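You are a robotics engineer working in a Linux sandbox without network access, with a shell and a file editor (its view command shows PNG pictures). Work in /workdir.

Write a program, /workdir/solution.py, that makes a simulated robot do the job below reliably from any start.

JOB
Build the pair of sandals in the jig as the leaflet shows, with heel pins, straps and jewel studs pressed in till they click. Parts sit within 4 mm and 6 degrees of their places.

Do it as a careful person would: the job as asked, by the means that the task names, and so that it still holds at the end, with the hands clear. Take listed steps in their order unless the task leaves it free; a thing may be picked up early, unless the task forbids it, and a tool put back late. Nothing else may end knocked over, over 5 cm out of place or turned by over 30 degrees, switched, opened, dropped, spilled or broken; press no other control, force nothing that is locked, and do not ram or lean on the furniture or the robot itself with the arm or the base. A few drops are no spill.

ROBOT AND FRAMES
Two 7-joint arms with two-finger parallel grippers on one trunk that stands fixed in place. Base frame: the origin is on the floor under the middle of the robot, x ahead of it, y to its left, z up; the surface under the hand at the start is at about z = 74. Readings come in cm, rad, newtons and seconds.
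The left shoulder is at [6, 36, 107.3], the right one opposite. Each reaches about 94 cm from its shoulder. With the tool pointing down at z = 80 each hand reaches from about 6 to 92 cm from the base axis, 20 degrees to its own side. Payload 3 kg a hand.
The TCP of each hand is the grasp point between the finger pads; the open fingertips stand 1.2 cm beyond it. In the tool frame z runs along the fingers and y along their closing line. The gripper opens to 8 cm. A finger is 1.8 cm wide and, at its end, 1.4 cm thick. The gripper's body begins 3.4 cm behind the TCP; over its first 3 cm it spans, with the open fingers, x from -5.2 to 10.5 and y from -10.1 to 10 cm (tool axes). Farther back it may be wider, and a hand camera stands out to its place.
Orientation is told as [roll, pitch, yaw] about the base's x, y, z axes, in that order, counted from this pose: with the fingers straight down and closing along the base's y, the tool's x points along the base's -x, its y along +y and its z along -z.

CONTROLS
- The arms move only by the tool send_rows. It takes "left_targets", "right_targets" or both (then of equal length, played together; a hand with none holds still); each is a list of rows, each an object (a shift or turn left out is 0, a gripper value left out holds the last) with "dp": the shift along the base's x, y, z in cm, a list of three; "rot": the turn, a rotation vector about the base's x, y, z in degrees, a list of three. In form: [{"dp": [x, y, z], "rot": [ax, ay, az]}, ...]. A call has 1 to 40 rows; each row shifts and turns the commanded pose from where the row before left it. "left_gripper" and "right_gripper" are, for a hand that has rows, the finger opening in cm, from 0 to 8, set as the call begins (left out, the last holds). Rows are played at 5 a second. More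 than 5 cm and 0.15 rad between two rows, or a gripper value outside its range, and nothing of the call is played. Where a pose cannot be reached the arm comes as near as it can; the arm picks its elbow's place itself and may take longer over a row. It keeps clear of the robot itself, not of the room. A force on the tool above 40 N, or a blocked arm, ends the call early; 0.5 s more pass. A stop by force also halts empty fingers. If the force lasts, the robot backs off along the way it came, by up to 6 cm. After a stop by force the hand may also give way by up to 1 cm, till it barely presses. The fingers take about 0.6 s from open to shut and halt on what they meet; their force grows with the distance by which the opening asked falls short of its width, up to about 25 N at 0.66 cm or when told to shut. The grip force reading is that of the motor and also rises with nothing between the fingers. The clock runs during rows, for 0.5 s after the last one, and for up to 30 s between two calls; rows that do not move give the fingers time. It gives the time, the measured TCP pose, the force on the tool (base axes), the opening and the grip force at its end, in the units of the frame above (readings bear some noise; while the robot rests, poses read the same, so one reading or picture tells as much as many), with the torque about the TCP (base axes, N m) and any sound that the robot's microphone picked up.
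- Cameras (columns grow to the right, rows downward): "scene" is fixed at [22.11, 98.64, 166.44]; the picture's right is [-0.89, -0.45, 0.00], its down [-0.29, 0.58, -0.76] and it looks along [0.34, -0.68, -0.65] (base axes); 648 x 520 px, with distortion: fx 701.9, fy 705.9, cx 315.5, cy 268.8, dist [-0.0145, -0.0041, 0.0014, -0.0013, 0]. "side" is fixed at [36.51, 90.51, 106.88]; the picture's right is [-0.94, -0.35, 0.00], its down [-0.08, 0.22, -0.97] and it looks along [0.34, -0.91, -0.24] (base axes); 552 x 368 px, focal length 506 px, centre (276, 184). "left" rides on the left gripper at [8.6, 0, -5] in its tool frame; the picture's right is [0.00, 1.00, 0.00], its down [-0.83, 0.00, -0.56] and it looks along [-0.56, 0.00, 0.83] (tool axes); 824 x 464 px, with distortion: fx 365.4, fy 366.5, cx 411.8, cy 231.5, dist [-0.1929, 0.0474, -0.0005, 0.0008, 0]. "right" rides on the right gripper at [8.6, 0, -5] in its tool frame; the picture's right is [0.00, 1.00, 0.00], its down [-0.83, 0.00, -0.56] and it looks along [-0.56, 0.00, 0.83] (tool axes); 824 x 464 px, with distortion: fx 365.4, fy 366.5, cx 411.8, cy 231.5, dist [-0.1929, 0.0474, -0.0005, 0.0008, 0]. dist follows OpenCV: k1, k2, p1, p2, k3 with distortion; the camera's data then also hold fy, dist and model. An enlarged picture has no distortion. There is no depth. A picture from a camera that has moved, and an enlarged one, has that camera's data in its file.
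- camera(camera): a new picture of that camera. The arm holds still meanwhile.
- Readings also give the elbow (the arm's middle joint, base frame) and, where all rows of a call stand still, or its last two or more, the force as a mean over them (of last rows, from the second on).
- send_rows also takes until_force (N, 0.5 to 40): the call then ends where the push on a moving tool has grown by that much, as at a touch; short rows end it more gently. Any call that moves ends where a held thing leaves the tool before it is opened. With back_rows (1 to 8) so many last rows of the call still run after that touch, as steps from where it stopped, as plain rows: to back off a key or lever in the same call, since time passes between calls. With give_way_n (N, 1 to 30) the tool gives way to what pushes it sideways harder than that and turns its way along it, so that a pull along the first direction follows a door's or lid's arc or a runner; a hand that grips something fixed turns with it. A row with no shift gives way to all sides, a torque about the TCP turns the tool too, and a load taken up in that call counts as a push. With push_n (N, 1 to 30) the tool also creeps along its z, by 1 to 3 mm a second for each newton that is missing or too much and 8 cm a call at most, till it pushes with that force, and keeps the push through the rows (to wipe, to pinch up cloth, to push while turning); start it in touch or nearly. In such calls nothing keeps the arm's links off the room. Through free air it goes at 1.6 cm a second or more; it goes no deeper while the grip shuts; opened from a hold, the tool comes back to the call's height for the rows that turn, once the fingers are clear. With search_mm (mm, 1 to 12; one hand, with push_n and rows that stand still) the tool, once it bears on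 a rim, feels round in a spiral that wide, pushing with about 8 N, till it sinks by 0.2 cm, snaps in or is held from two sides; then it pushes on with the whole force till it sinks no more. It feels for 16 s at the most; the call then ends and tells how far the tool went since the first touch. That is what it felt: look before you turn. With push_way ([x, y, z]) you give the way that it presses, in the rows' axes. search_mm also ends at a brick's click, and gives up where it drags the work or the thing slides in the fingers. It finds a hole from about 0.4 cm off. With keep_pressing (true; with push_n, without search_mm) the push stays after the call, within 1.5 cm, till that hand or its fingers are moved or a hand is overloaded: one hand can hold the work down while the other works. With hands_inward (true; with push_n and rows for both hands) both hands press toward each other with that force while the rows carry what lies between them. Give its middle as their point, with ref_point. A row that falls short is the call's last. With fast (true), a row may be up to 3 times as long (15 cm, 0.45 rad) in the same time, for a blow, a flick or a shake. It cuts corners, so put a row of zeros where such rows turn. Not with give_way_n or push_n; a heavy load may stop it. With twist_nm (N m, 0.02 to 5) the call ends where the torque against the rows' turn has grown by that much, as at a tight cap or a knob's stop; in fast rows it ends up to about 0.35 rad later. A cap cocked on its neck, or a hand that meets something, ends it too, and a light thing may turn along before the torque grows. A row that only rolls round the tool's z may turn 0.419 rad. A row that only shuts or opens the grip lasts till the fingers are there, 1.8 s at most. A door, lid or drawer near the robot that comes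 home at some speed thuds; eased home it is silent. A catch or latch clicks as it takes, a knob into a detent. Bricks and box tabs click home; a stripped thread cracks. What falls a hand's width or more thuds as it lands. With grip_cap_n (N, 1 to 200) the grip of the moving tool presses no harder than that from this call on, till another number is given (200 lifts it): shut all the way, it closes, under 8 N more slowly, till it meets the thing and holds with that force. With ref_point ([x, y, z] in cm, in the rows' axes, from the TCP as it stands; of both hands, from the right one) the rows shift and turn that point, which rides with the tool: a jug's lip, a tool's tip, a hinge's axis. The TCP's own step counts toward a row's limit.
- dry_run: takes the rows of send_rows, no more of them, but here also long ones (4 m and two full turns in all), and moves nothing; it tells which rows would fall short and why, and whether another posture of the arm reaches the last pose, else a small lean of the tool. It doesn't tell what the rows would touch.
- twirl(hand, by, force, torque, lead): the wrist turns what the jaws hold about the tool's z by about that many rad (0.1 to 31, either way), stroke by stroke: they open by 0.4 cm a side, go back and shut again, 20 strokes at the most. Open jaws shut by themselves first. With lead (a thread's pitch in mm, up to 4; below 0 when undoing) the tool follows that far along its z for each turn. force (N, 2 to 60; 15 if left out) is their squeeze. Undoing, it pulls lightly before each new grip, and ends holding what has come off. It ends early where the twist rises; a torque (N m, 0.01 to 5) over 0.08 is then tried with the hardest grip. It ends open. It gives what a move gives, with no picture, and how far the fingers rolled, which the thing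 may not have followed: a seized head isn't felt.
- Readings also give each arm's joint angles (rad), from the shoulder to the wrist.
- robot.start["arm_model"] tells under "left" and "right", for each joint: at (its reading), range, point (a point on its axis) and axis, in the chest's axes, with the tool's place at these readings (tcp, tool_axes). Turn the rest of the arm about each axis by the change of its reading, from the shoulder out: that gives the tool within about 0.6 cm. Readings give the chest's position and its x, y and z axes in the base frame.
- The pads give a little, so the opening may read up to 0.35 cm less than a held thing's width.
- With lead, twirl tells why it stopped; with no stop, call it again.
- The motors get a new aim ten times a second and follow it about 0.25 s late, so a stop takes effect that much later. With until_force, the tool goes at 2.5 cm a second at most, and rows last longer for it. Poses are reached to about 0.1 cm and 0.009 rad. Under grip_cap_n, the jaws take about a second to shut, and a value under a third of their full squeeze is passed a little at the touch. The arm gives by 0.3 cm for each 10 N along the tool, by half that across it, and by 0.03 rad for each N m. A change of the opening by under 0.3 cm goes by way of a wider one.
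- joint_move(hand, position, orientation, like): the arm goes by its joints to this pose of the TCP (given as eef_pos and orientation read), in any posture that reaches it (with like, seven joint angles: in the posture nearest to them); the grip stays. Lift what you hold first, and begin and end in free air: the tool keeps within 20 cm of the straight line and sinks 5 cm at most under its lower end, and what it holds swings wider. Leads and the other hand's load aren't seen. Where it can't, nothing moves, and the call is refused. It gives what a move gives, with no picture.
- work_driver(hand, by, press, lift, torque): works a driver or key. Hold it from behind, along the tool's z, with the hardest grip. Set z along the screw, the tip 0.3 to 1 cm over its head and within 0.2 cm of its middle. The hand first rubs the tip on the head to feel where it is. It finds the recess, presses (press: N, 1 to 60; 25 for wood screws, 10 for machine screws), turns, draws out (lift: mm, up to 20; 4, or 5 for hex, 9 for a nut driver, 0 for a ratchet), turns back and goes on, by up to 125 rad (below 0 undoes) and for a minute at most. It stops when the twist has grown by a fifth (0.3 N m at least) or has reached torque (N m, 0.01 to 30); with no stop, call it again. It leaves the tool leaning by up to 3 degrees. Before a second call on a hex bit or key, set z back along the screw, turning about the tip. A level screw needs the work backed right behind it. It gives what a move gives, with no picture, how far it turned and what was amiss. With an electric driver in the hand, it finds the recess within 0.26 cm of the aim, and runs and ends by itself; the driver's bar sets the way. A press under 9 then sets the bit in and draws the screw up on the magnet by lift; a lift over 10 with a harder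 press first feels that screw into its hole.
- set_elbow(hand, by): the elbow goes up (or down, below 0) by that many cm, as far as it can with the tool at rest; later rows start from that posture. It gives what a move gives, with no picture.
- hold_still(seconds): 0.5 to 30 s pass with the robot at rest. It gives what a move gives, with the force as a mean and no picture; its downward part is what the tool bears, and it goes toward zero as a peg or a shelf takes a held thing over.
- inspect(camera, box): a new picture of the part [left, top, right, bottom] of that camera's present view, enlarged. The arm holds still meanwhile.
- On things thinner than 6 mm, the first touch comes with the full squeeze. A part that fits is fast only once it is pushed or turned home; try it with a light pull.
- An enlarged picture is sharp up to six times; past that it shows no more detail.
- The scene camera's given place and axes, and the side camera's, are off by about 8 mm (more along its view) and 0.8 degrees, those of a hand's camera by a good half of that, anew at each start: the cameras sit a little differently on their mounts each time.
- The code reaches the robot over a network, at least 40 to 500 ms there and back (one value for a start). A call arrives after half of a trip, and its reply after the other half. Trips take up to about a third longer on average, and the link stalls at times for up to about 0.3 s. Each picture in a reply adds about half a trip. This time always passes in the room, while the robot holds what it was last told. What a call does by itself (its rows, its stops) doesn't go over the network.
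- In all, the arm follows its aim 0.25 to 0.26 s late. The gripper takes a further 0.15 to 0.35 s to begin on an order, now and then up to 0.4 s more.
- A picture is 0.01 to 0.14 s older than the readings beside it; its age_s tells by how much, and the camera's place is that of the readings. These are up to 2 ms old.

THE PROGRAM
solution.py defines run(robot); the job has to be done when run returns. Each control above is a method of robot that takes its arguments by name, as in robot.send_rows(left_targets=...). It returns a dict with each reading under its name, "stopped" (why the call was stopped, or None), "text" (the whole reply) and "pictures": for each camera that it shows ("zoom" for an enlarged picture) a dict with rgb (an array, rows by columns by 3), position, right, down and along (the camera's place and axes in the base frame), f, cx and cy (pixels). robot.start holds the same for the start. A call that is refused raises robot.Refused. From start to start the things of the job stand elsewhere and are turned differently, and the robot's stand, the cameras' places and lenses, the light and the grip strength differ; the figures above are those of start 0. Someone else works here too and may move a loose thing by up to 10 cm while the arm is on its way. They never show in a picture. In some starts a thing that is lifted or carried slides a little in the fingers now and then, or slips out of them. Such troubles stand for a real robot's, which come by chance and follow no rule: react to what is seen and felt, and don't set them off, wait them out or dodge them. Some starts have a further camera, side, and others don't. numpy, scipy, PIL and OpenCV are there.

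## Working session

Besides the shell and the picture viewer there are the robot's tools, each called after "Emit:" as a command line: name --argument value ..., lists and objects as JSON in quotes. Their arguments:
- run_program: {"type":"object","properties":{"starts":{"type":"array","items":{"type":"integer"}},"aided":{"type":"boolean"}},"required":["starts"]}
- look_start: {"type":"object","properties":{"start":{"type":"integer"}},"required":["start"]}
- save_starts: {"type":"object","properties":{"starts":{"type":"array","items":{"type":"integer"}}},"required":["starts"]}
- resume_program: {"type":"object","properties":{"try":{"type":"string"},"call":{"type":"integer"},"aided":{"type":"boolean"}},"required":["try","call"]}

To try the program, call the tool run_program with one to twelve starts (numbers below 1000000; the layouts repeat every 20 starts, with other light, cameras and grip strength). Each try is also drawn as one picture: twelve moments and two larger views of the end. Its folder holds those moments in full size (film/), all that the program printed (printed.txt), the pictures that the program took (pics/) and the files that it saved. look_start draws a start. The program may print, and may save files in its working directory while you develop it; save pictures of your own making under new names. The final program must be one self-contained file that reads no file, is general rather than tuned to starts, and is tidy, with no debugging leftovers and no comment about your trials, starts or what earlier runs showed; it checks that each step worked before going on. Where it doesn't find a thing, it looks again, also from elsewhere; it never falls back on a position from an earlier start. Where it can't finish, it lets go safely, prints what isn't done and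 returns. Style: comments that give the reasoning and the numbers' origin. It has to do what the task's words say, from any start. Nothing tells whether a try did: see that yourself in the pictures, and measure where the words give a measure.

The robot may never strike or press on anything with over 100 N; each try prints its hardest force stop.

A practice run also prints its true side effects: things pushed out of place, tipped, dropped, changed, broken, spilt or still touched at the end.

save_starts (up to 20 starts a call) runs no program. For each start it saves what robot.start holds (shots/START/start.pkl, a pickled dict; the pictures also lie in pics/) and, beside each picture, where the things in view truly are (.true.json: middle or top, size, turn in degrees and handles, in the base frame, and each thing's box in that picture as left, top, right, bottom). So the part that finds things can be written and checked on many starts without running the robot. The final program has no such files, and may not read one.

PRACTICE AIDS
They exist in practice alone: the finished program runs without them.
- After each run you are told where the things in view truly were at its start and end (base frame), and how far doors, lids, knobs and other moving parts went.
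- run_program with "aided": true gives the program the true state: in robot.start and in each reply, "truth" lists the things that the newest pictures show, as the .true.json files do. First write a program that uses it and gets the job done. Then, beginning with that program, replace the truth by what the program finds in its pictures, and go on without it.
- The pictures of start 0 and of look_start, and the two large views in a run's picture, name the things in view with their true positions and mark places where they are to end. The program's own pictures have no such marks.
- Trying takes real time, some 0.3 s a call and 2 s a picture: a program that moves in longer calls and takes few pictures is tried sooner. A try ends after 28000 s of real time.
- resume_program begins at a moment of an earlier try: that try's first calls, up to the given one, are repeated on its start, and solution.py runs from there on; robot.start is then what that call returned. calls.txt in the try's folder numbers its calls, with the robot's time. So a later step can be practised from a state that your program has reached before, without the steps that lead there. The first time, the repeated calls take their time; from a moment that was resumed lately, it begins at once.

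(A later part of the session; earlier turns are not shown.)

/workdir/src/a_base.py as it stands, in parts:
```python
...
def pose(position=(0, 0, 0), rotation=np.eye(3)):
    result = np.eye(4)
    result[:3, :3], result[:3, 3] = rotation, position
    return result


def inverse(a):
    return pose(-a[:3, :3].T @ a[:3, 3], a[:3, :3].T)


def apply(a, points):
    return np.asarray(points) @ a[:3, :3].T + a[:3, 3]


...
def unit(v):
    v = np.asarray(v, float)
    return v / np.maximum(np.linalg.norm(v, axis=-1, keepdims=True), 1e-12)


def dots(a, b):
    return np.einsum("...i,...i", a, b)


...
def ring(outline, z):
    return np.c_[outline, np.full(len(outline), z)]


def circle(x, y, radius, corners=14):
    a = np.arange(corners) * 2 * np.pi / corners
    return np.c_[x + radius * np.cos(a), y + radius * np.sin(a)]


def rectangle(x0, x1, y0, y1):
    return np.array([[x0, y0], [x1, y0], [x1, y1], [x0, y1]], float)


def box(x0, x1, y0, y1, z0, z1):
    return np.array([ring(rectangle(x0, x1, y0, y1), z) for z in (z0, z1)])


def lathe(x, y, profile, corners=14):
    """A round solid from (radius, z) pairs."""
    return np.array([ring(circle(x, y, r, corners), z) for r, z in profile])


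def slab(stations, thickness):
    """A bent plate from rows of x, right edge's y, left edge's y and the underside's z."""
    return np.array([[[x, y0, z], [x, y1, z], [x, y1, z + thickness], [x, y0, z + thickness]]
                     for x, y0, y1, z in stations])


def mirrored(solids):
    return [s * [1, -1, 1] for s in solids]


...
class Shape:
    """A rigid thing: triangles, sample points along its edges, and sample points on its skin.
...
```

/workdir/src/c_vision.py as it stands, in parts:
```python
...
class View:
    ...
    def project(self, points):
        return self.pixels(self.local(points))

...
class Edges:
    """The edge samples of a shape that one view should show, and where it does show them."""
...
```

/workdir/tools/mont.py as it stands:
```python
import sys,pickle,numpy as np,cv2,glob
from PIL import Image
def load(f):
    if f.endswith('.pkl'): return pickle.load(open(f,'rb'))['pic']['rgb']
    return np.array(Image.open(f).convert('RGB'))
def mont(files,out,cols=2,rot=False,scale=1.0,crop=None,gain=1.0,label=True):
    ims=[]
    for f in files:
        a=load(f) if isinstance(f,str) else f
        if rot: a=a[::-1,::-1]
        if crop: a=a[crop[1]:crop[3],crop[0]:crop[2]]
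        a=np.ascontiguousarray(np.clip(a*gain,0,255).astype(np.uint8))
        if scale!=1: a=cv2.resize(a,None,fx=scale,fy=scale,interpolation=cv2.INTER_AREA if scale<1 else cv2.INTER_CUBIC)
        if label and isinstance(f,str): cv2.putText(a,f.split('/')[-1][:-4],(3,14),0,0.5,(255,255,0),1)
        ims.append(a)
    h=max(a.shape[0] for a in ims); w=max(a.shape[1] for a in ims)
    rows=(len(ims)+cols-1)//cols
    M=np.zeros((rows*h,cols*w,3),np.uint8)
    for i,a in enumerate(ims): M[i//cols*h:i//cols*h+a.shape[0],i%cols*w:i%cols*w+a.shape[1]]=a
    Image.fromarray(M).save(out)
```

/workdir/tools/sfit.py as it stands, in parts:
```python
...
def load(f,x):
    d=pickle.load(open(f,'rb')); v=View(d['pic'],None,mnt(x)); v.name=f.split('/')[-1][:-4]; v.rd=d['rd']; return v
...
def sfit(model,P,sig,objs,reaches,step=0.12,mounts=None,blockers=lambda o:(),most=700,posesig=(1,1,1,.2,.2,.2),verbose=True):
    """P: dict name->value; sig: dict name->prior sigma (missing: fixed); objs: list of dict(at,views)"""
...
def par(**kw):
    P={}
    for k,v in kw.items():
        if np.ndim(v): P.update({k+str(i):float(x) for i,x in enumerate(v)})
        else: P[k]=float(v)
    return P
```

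View /workdir/view/a.png

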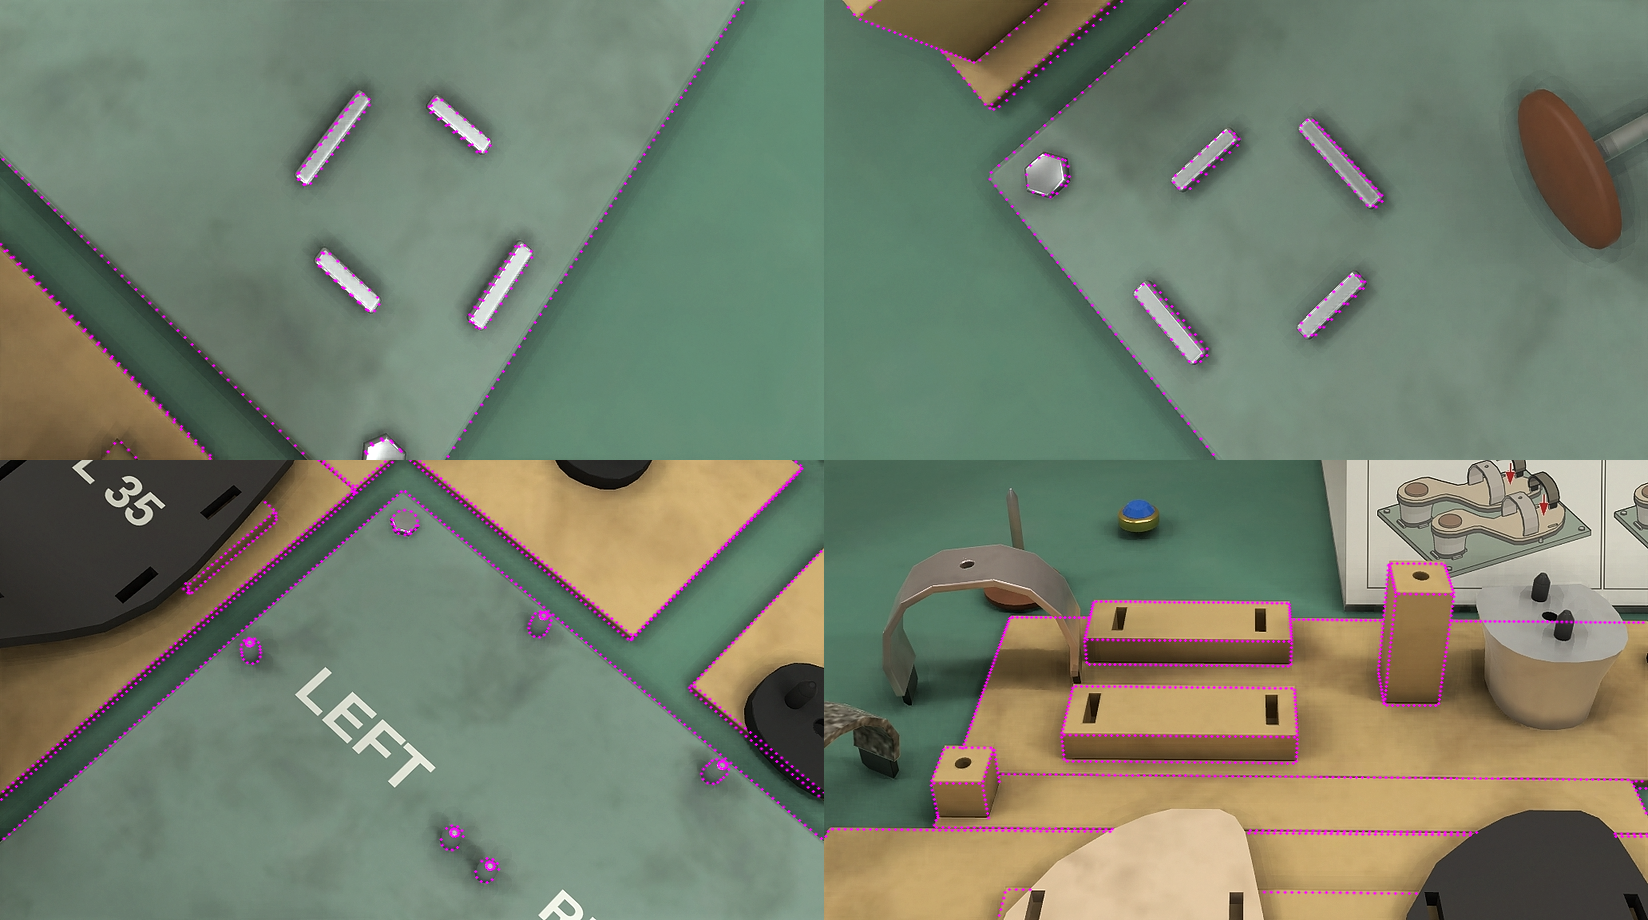

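View /workdir/view/b.png

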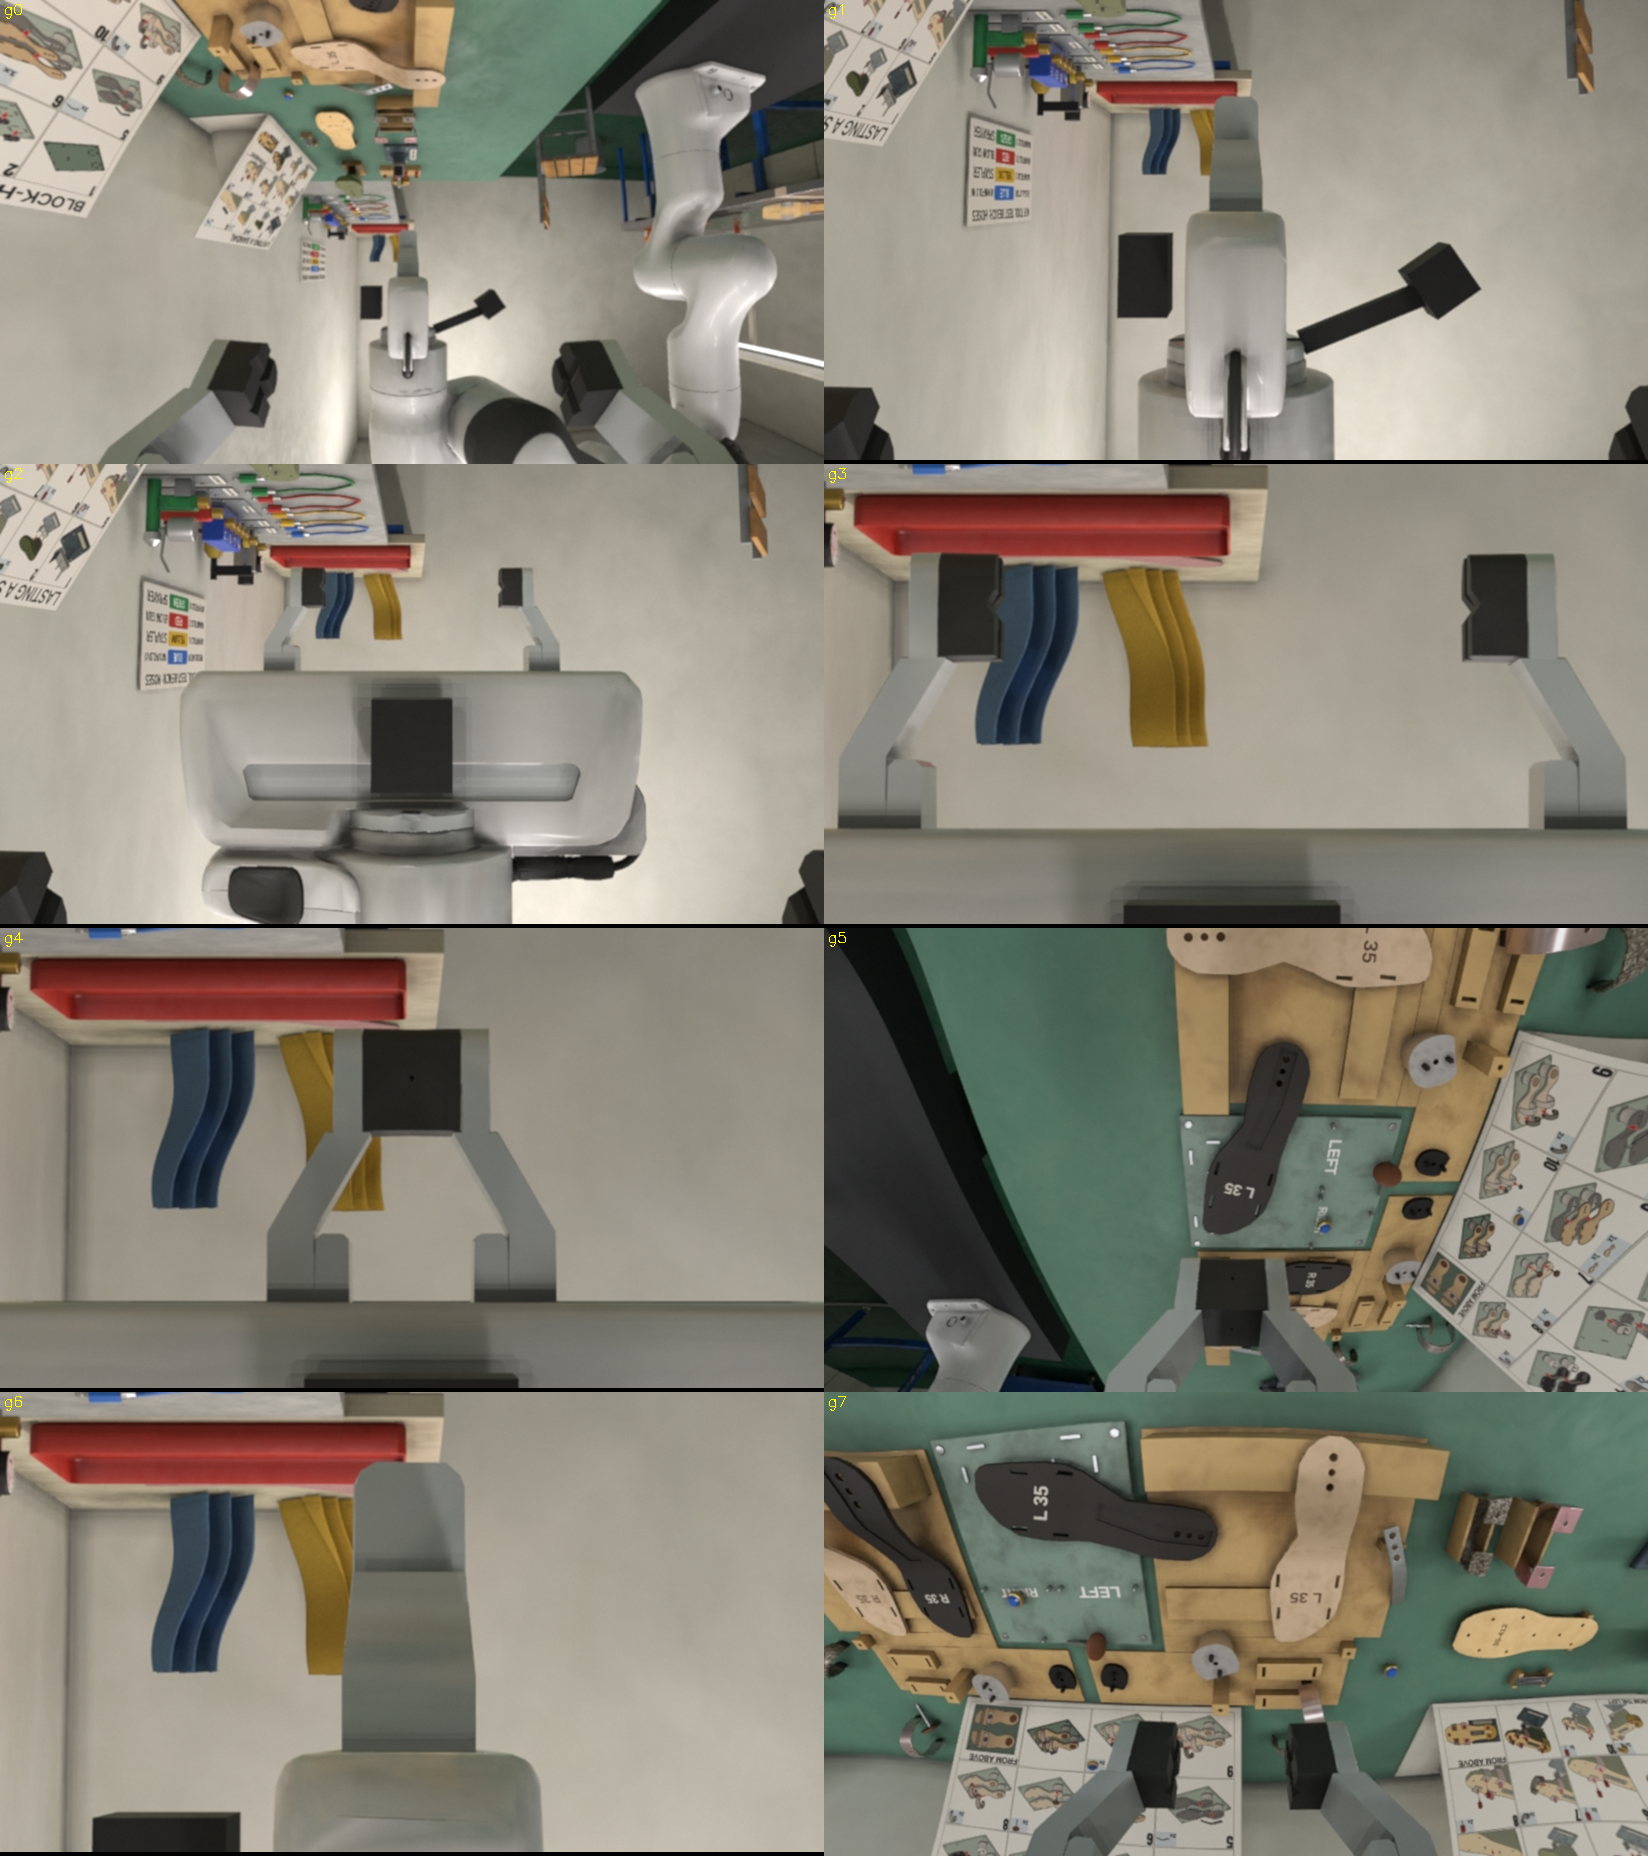

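```bash
cd /workdir
cat > src/b_models.py <<'EOF'


# ---------------------------------------------------------------- the kit
# All sizes were measured in enlarged pictures of the kit, to about 0.02 cm. Each part's frame has x
# toward the toe and z up, and its origin on the face that it sits on: on the pin's axis for the
# heel stack, between the tabs for a strap.

def pegs(z, height):
    return [lathe(x, 0, [(0.3, z), (0.3, z + height - 0.37), (0.09, z + height)], 10) for x in (-1.2, 1.2)]


def holes(z, radius=0.34):
    return [(ring(circle(x, 0, r), z), Z) for x, r in ((0, 0.29), (-1.2, radius), (1.2, radius))]


def heel_outline(length, width):
    half = np.array([[-2.3, 0.29], [-2.16, 0.87], [-1.64, 1.42], [-0.88, 1.73], [0, 1.8], [0.88, 1.73], [1.7, 1.36]])
    return np.r_[half * [1, -1], half[::-1]] * [length, width]


# The left sole: x, inner edge, outer edge, underside. The footbed is 0.05 cm narrower on each side.
SOLE = np.array([
    [-2.8, -0.58, 0.58, 0], [-2.5, -1.3, 1.3, 0], [-1.8, -2.09, 2.09, 0], [-0.6, -2.7, 2.7, 0],
    [1.0, -2.77, 2.77, 0], [2.4, -2.79, 2.8, 0], [3.6, -2.6, 2.85, -0.28], [6.2, -1.92, 3.09, -1.93],
    [9.0, -2.84, 3.56, -3.68], [10.5, -3.5, 3.76, -4], [12.0, -3.9, 3.9, -4], [13.85, -3.89, 3.89, -4],
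    [15.95, -3.59, 3.59, -4], [17.75, -3.3, 2.45, -4], [19.0, -3.06, 1.0, -4], [19.65, -2.76, -0.15, -4],
    [19.8, -2.36, -0.85, -4]])
SLOTS = {"tall strap": (11.9, 3.15), "low strap": (15.9, 2.8)}
# Half of each strap's outer face as (y, z), from the foot of a leg to the crown.
ARCH = {"tall strap": np.array([[3.28, 0], [3.47, 1.5], [3.06, 2.9], [2.2, 4.06], [1.04, 4.6]]),
        "low strap": np.array([[2.93, 0], [3.08, 0.92], [2.73, 1.84], [1.93, 2.58], [0.93, 2.88]])}
BAND = {"tall strap": 2.4, "low strap": 1.8}


def arch_height(x):
    return np.interp(x, SOLE[:, 0], SOLE[:, 3])


def plate(side, thickness, inset, marks):
    stations = SOLE + [0, inset, -inset, 0]
    if side < 0:
        stations = stations[:, [0, 2, 1, 3]] * [1, -1, -1, 1]
    slots = [(ring(rectangle(x - 0.75, x + 0.75, s * y - 0.19, s * y + 0.19), thickness - 4), Z)
             for x, y in SLOTS.values() for s in (1, -1)]
    return Shape([slab(stations, thickness)], marks + slots, step=0.3)


def sole(side):
    x = np.array([-2.15, 2.4, 3.6, 6.2, 8.55])
    groove = np.c_[x, np.full(5, -0.9), arch_height(x) + 0.6]
    return plate(side, 0.6, 0, [(np.r_[groove, groove[::-1] * [1, -1, 1]], Z)] + holes(0.4))


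def strap(name):
    outer = np.r_[ARCH[name], ARCH[name][::-1] * [-1, 1]]
    n = unit(np.diff(outer, axis=0))[:, ::-1] * [-1, 1]
    inner = outer + 0.25 * np.r_[n[:1], (n[1:] + n[:-1]) / (1 + dots(n[1:], n[:-1]))[:, None], n[-1:]]
    w, y = BAND[name] / 2, SLOTS[name][1]
    band = np.array([[[-w, *a], [w, *a], [w, *b], [-w, *b]] for a, b in zip(outer, inner)])
    tab = np.array([ring(rectangle(-a, a, y - b, y + b), z)
                    for a, b, z in ((0.55, 0.04, -0.92), (0.69, 0.125, -0.62), (0.69, 0.125, 0))])
    marks = [(ring(circle(0, 0, 0.27), 4.6), Z)] if name == "tall strap" else []
    return Shape([band, tab] + mirrored([tab]), marks)


SHAPES = {
    "heel tip": Shape([np.array([ring(heel_outline(1, 1), z) for z in (0, 0.6)])] + pegs(0.6, 1.2),
                      holes(0.6)[:1], step=0.15),
    "heel": Shape([np.array([ring(heel_outline(1, 1), 0), ring(heel_outline(1.055, 1.09), 1.7),
                             ring(heel_outline(1.18, 1.42), 3.4)])] + pegs(3.4, 1.03), holes(3.4)[:1]),
    "left sole": sole(1),
    "right sole": sole(-1),
    "shank": Shape([slab([(x, -0.75, 0.75, arch_height(x)) for x in (-1.95, 2.4, 3.6, 6.2, 8.35)], 0.16)],
                   holes(0.16, 0.35)),
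    "left footbed": plate(1, 0.5, 0.05, holes(0.5)),
    "right footbed": plate(-1, 0.5, 0.05, holes(0.5)),
    "pin": Shape([lathe(0, 0, [(1.7, 0), (1.66, 0.32), (1.46, 0.42)], 20),
                  lathe(0, 0, [(0.04, -4.73), (0.25, -4.3), (0.25, 0)], 10)], step=0.15),
    "tall strap": strap("tall strap"),
    "low strap": strap("low strap"),
    "stud": Shape([lathe(0, 0, [(0.99, 0), (1.0, 0.52), (0.88, 0.64)], 20),
                   lathe(0, 0, [(0.8, 0.64), (0.47, 1.03)], 10),
                   lathe(0, 0, [(0.15, -0.58), (0.22, -0.4), (0.22, 0)], 8)], step=0.12),
}


# ---------------------------------------------------------------- the bench
# The jig and the two racks that are fixed beside it. The origin is on the table, midway between the
# two heel nests; x runs toward the toes.

JIG_TOP = 0.8
NEST = 5.0      # y of the left nest


def bench_solids():
    top = JIG_TOP
    rails = [box(-2.72, -2.39, NEST - 0.98, NEST + 0.98, top, top + 0.3),
             box(1.83, 2.16, NEST - 1.18, NEST + 1.18, top, top + 0.3)]
    rails += [box(-0.75, 0.75, y - 0.16, y + 0.16, top, top + 0.3) for y in (NEST - 2.06, NEST + 2.06)]
    stops = [lathe(x, y, [(0.3, top), (0.3, top + 0.62), (0.12, top + 0.88)], 8)
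             for x, y in ((13, 9.3), (13, 0.7), (20.2, 3.5))]
    bolts = [lathe(x, 9.2, [(0.45, top), (0.45, top + 0.18)], 6) for x in (-2.6, 20)]
    boards = [box(-2.8, 19.97, 11.5, 37.8, 0, 0.4), box(20.03, 22.4, 11.5, 34.5, 0, 0.4),
              box(22.44, 31.68, 1.2, 34.5, 0, 0.4)]
    rests = [box(*sides, 0.4, height) for *sides, height in (
        (-2.4, 1.8, 12.5, 37.1, 5), (13.2, 17.2, 12.5, 31.5, 1), (7.2, 8.2, 34.6, 37, 2.4),
        (20.4, 22, 32.8, 34.4, 2), (23.1, 25.7, 22.8, 30.8, 1.6), (28.5, 31.1, 22.8, 30.8, 1.6),
        (26.2, 28.2, 17.4, 19.4, 5.4))]
    steel, wood = rails + stops + bolts, boards + rests
    return [box(-3.55, 20.95, -10.16, 10.16, 0, top)], steel + mirrored(steel), wood + mirrored(wood)


JIG, STEEL, WOOD = bench_solids()
BENCH = Shape(JIG + STEEL + WOOD, step=0.4)


# ---------------------------------------------------------------- the hand (tool frame)

TOOL_DOWN = np.diag([-1.0, 1, -1])
CAMERA = pose((8.6, 0, -5), np.c_[Y, unit([-0.8265, 0, -0.5629]), unit([-0.5629, 0, 0.8265])])
FINGERTIP = 1.2


def finger_solids(opening):
    """Each finger as its pad, the plate behind the pad, and the slanting shaft."""
    pad = np.array([ring(rectangle(-w, w, 0, 0.9), z) for w, z in ((0.9, -0.65), (0.9, 0.9), (0.6, 1.2))])
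    plate_ = np.array([ring(rectangle(-w, w, 0.9, 1.4), z) for w, z in ((0.9, -0.65), (0.9, 0.9), (0.6, 1.2))])
    shaft = np.array([ring(rectangle(-w, w, a, b), z) for w, a, b, z in (
        (1.1, 1.1, 2.6, -3.4), (1.1, 1.7, 2.6, -2.4), (0.9, 0.75, 1.55, -0.65))])
    one = [s + [0, opening / 2, 0] for s in (pad, plate_, shaft)]
    return one + mirrored(one)
EOF
cat > tools/dev.py <<'EOF'
import sys,pickle,glob,os,json,time
sys.path.insert(0,'/workdir/tools')
for _f in sorted(glob.glob('/workdir/src/*.py')): exec(compile(open(_f).read(),_f,'exec'))
from mont import mont
np.set_printoptions(precision=3,suppress=True,linewidth=200)
def mnt(x): return pose(x[:3],Rotation.from_rotvec(x[3:]).as_matrix())
def six(M): return np.r_[M[:3,3],np.degrees(Rotation.from_matrix(M[:3,:3]).as_rotvec())]
def eul(M): return np.r_[M[:3,3],Rotation.from_matrix(M[:3,:3]).as_euler('xyz',degrees=True)].round(2)
def ld(f): return pickle.load(open(f,'rb'))
def draw(v,items,up=1,rot=True,crop=None,gain=1.2,blockers=()):
    im=np.clip(cv2.resize(v.rgb,None,fx=up,fy=up,interpolation=cv2.INTER_CUBIC)*float(gain),0,255).astype(np.uint8); P=[]
    cols=[(255,0,255),(0,255,255),(255,255,0),(255,60,60)]
    for k,(shape,at) in enumerate(items):
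        e=Edges(v,shape,at,blockers,most=5000); p=(v.project(apply(at,shape.edge[e.index]))+0.5)*up-0.5; P.append(p)
        for q in p: cv2.circle(im,(int(round(q[0]*16)),int(round(q[1]*16))),10,cols[k%4],-1,cv2.LINE_AA,4)
    if crop:
        p=(v.project(apply(items[0][1],items[0][0].hull))+.5)*up-.5
        c=(p.min(0)+p.max(0))/2; w,h=crop; s=max(((p.max(0)-p.min(0))*1.4/[w,h]))
        M=np.array([[1/s,0,w/2-c[0]/s],[0,1/s,h/2-c[1]/s]]); im=cv2.warpAffine(im,M,(w,h),flags=cv2.INTER_AREA)
    return np.ascontiguousarray(im[::-1,::-1]) if rot else im
def survey_dir(s): return '/workdir/runs/%s_start%d/'%('007' if s<10 else '008',s)
EOF
cat > /tmp/f.py <<'EOF'
import sys; sys.path.insert(0,'/workdir/tools')
from sfit import *
exec(open('/workdir/src/b_models.py').read())
x9=np.array([-0.0985,0.0487,0.8247, 0.00165,0.00368,-0.00258])
def fing(P):
    o=P['o']; prof=((P['w'],P['z0']),(P['w'],P['z1']),(P['w2'],P['z2']))
    pad=np.array([ring(rectangle(-w,w,0,P['p']),z) for w,z in prof]); pl=np.array([ring(rectangle(-w,w,P['p'],P['q']),z) for w,z in prof])
    sh=np.array([ring(rectangle(-w,w,a,b),z) for w,a,b,z in ((1.1,1.1,2.6,-3.4),(P['sw'],P['a1'],P['b1'],-2.4),(P['w'],P['a0'],P['b0'],P['z0']))])
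    one=[s+[0,o/2,0] for s in (pad,pl,sh)]
    return one+mirrored(one),[]
V=[load('/workdir/runs/009_start10/%s.pkl'%n,x9) for n in('r00','r03','h01','h02','w0','w3')]
for v in V:
    tool=v.told@inverse(CAMERA); rd=pose(v.rd['left_eef_pos'],Rotation.from_euler('xyz',v.rd['left_orientation']).as_matrix()@TOOL_DOWN)
    d=inverse(rd)@tool; print(v.name,v.rd['left_opening'],'base',(tool[:3,3]-rd[:3,3]).round(3),'tool',d[:3,3].round(3),(Rotation.from_matrix(d[:3,:3]).as_rotvec()*1e3).round(1))
    v.pose=inverse(tool)@v.pose
P=par(o=8,w=.9,w2=.6,z0=-.65,z1=.9,z2=1.2,p=.9,q=1.4,sw=1.1,a1=1.7,b1=2.6,a0=.75,b0=1.55)
o=dict(at=np.eye(4),views=V[:4],sig=(.2,.2,.3,.001,.001,.001))
s0=Shape(*fing(P),step=.1); a=draw(V[0],s0,np.eye(4),up=3)[50:750,700:2500]
sh=sfit(fing,P,{},[o],[.4,.3,.2,.1])
mont([a,draw(V[1],sh,o['at'],up=3)[50:750,700:2500]],'/workdir/view/a.png',1)
EOF
python3 /tmp/f.py
```

```text
r00 7.99 base [ 0.066 -0.033  0.071] tool [ 0.06  -0.065 -0.05 ] [-0.1  1.9  1.3]
r03 7.99 base [ 0.056 -0.045  0.08 ] tool [-0.007  0.056 -0.091] [-2.2  1.1 -0.1]
h01 7.99 base [0.033 0.009 0.068] tool [-0.02   0.033 -0.066] [-2.3 -1.1  1.4]
h02 7.99 base [ 0.016 -0.082  0.064] tool [ 0.05  -0.055 -0.074] [2.4 1.  1.3]
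w0 7.99 base [ 0.047 -0.08   0.064] tool [ 0.053 -0.047 -0.088] [ 1.4  0.8 -0.8]
w3 7.99 base [  0.163 -72.256   0.224] tool [-1.8000e-02 -7.2256e+01 -2.2400e-01] [ -475.6  -477.3 -1515.6]

at [-0.018 -0.013  0.09 ] [-0.01 -0.01  0.  ]
fit r00:0.63/0.022 r03:0.64/0.020 h01:0.60/0.024 h02:0.65/0.020
```

View /workdir/view/a.png

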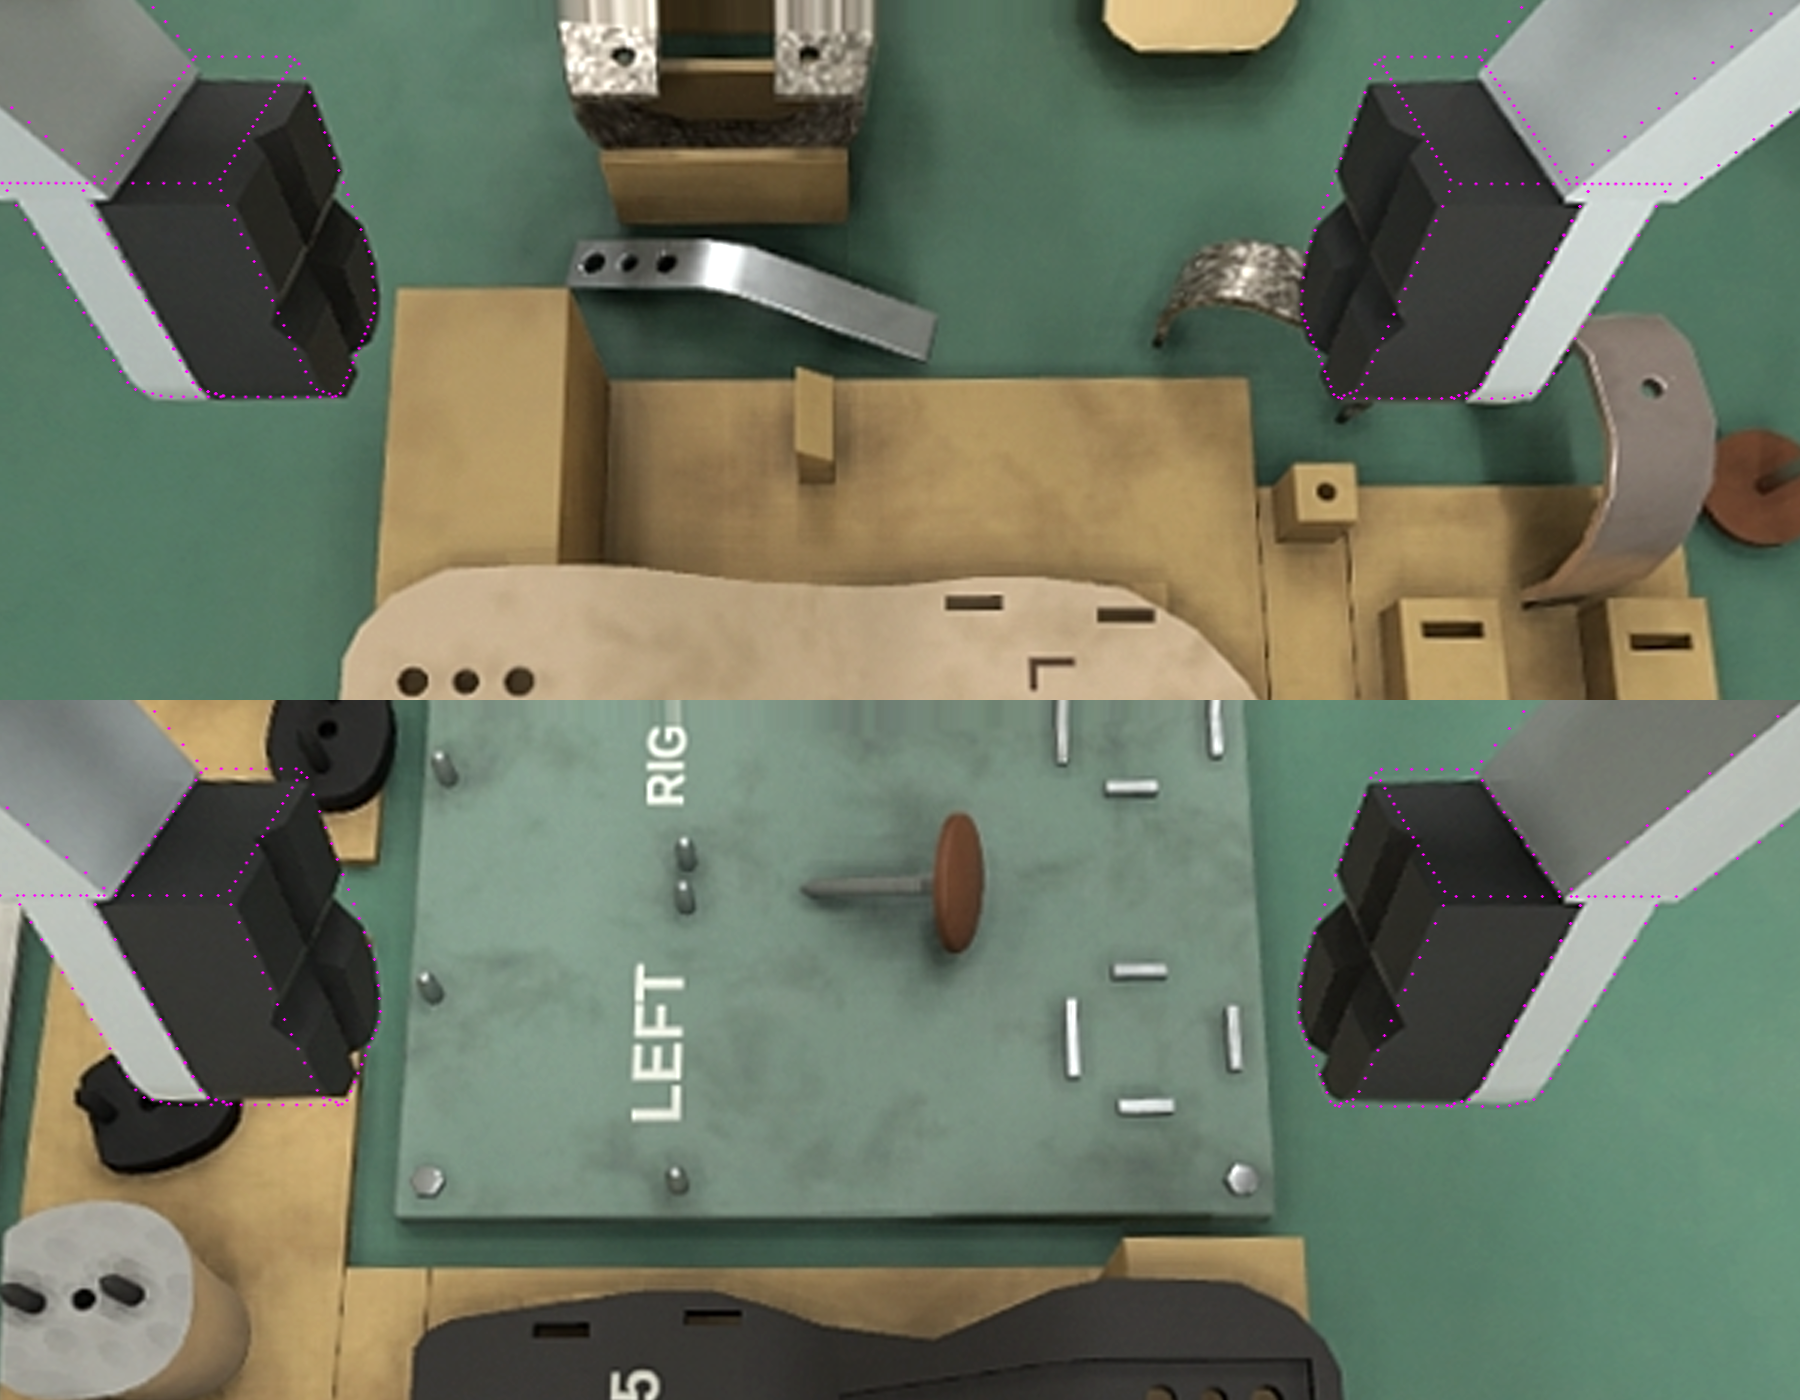

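```bash
cd /workdir && cat >> /tmp/f.py <<'EOF'
o=dict(at=np.eye(4),views=V[:4],sig=(.001,.05,.001,.001,.001,.001))
P.update(z0=-.5)
sh=sfit(fing,P,{k:.1 for k in P if k!='o'},[o],[.2,.15,.1,.06,.05,.04],step=.06)
mont([draw(V[1],sh,o['at'],up=3)[50:550,700:2500]],'/workdir/view/a.png',1)
EOF
python3 /tmp/f.py | tail -3
```

```text
w=0.884 w2=0.549 z0=-0.496 z1=0.979 z2=1.260 p=0.901 q=1.394 sw=1.097 a1=1.712 b1=2.553 a0=0.819 b0=1.506
at [-0.    -0.013  0.   ] [-0.  0.  0.]
fit r00:0.84/0.008 r03:0.81/0.008 h01:0.78/0.010 h02:0.80/0.009
```

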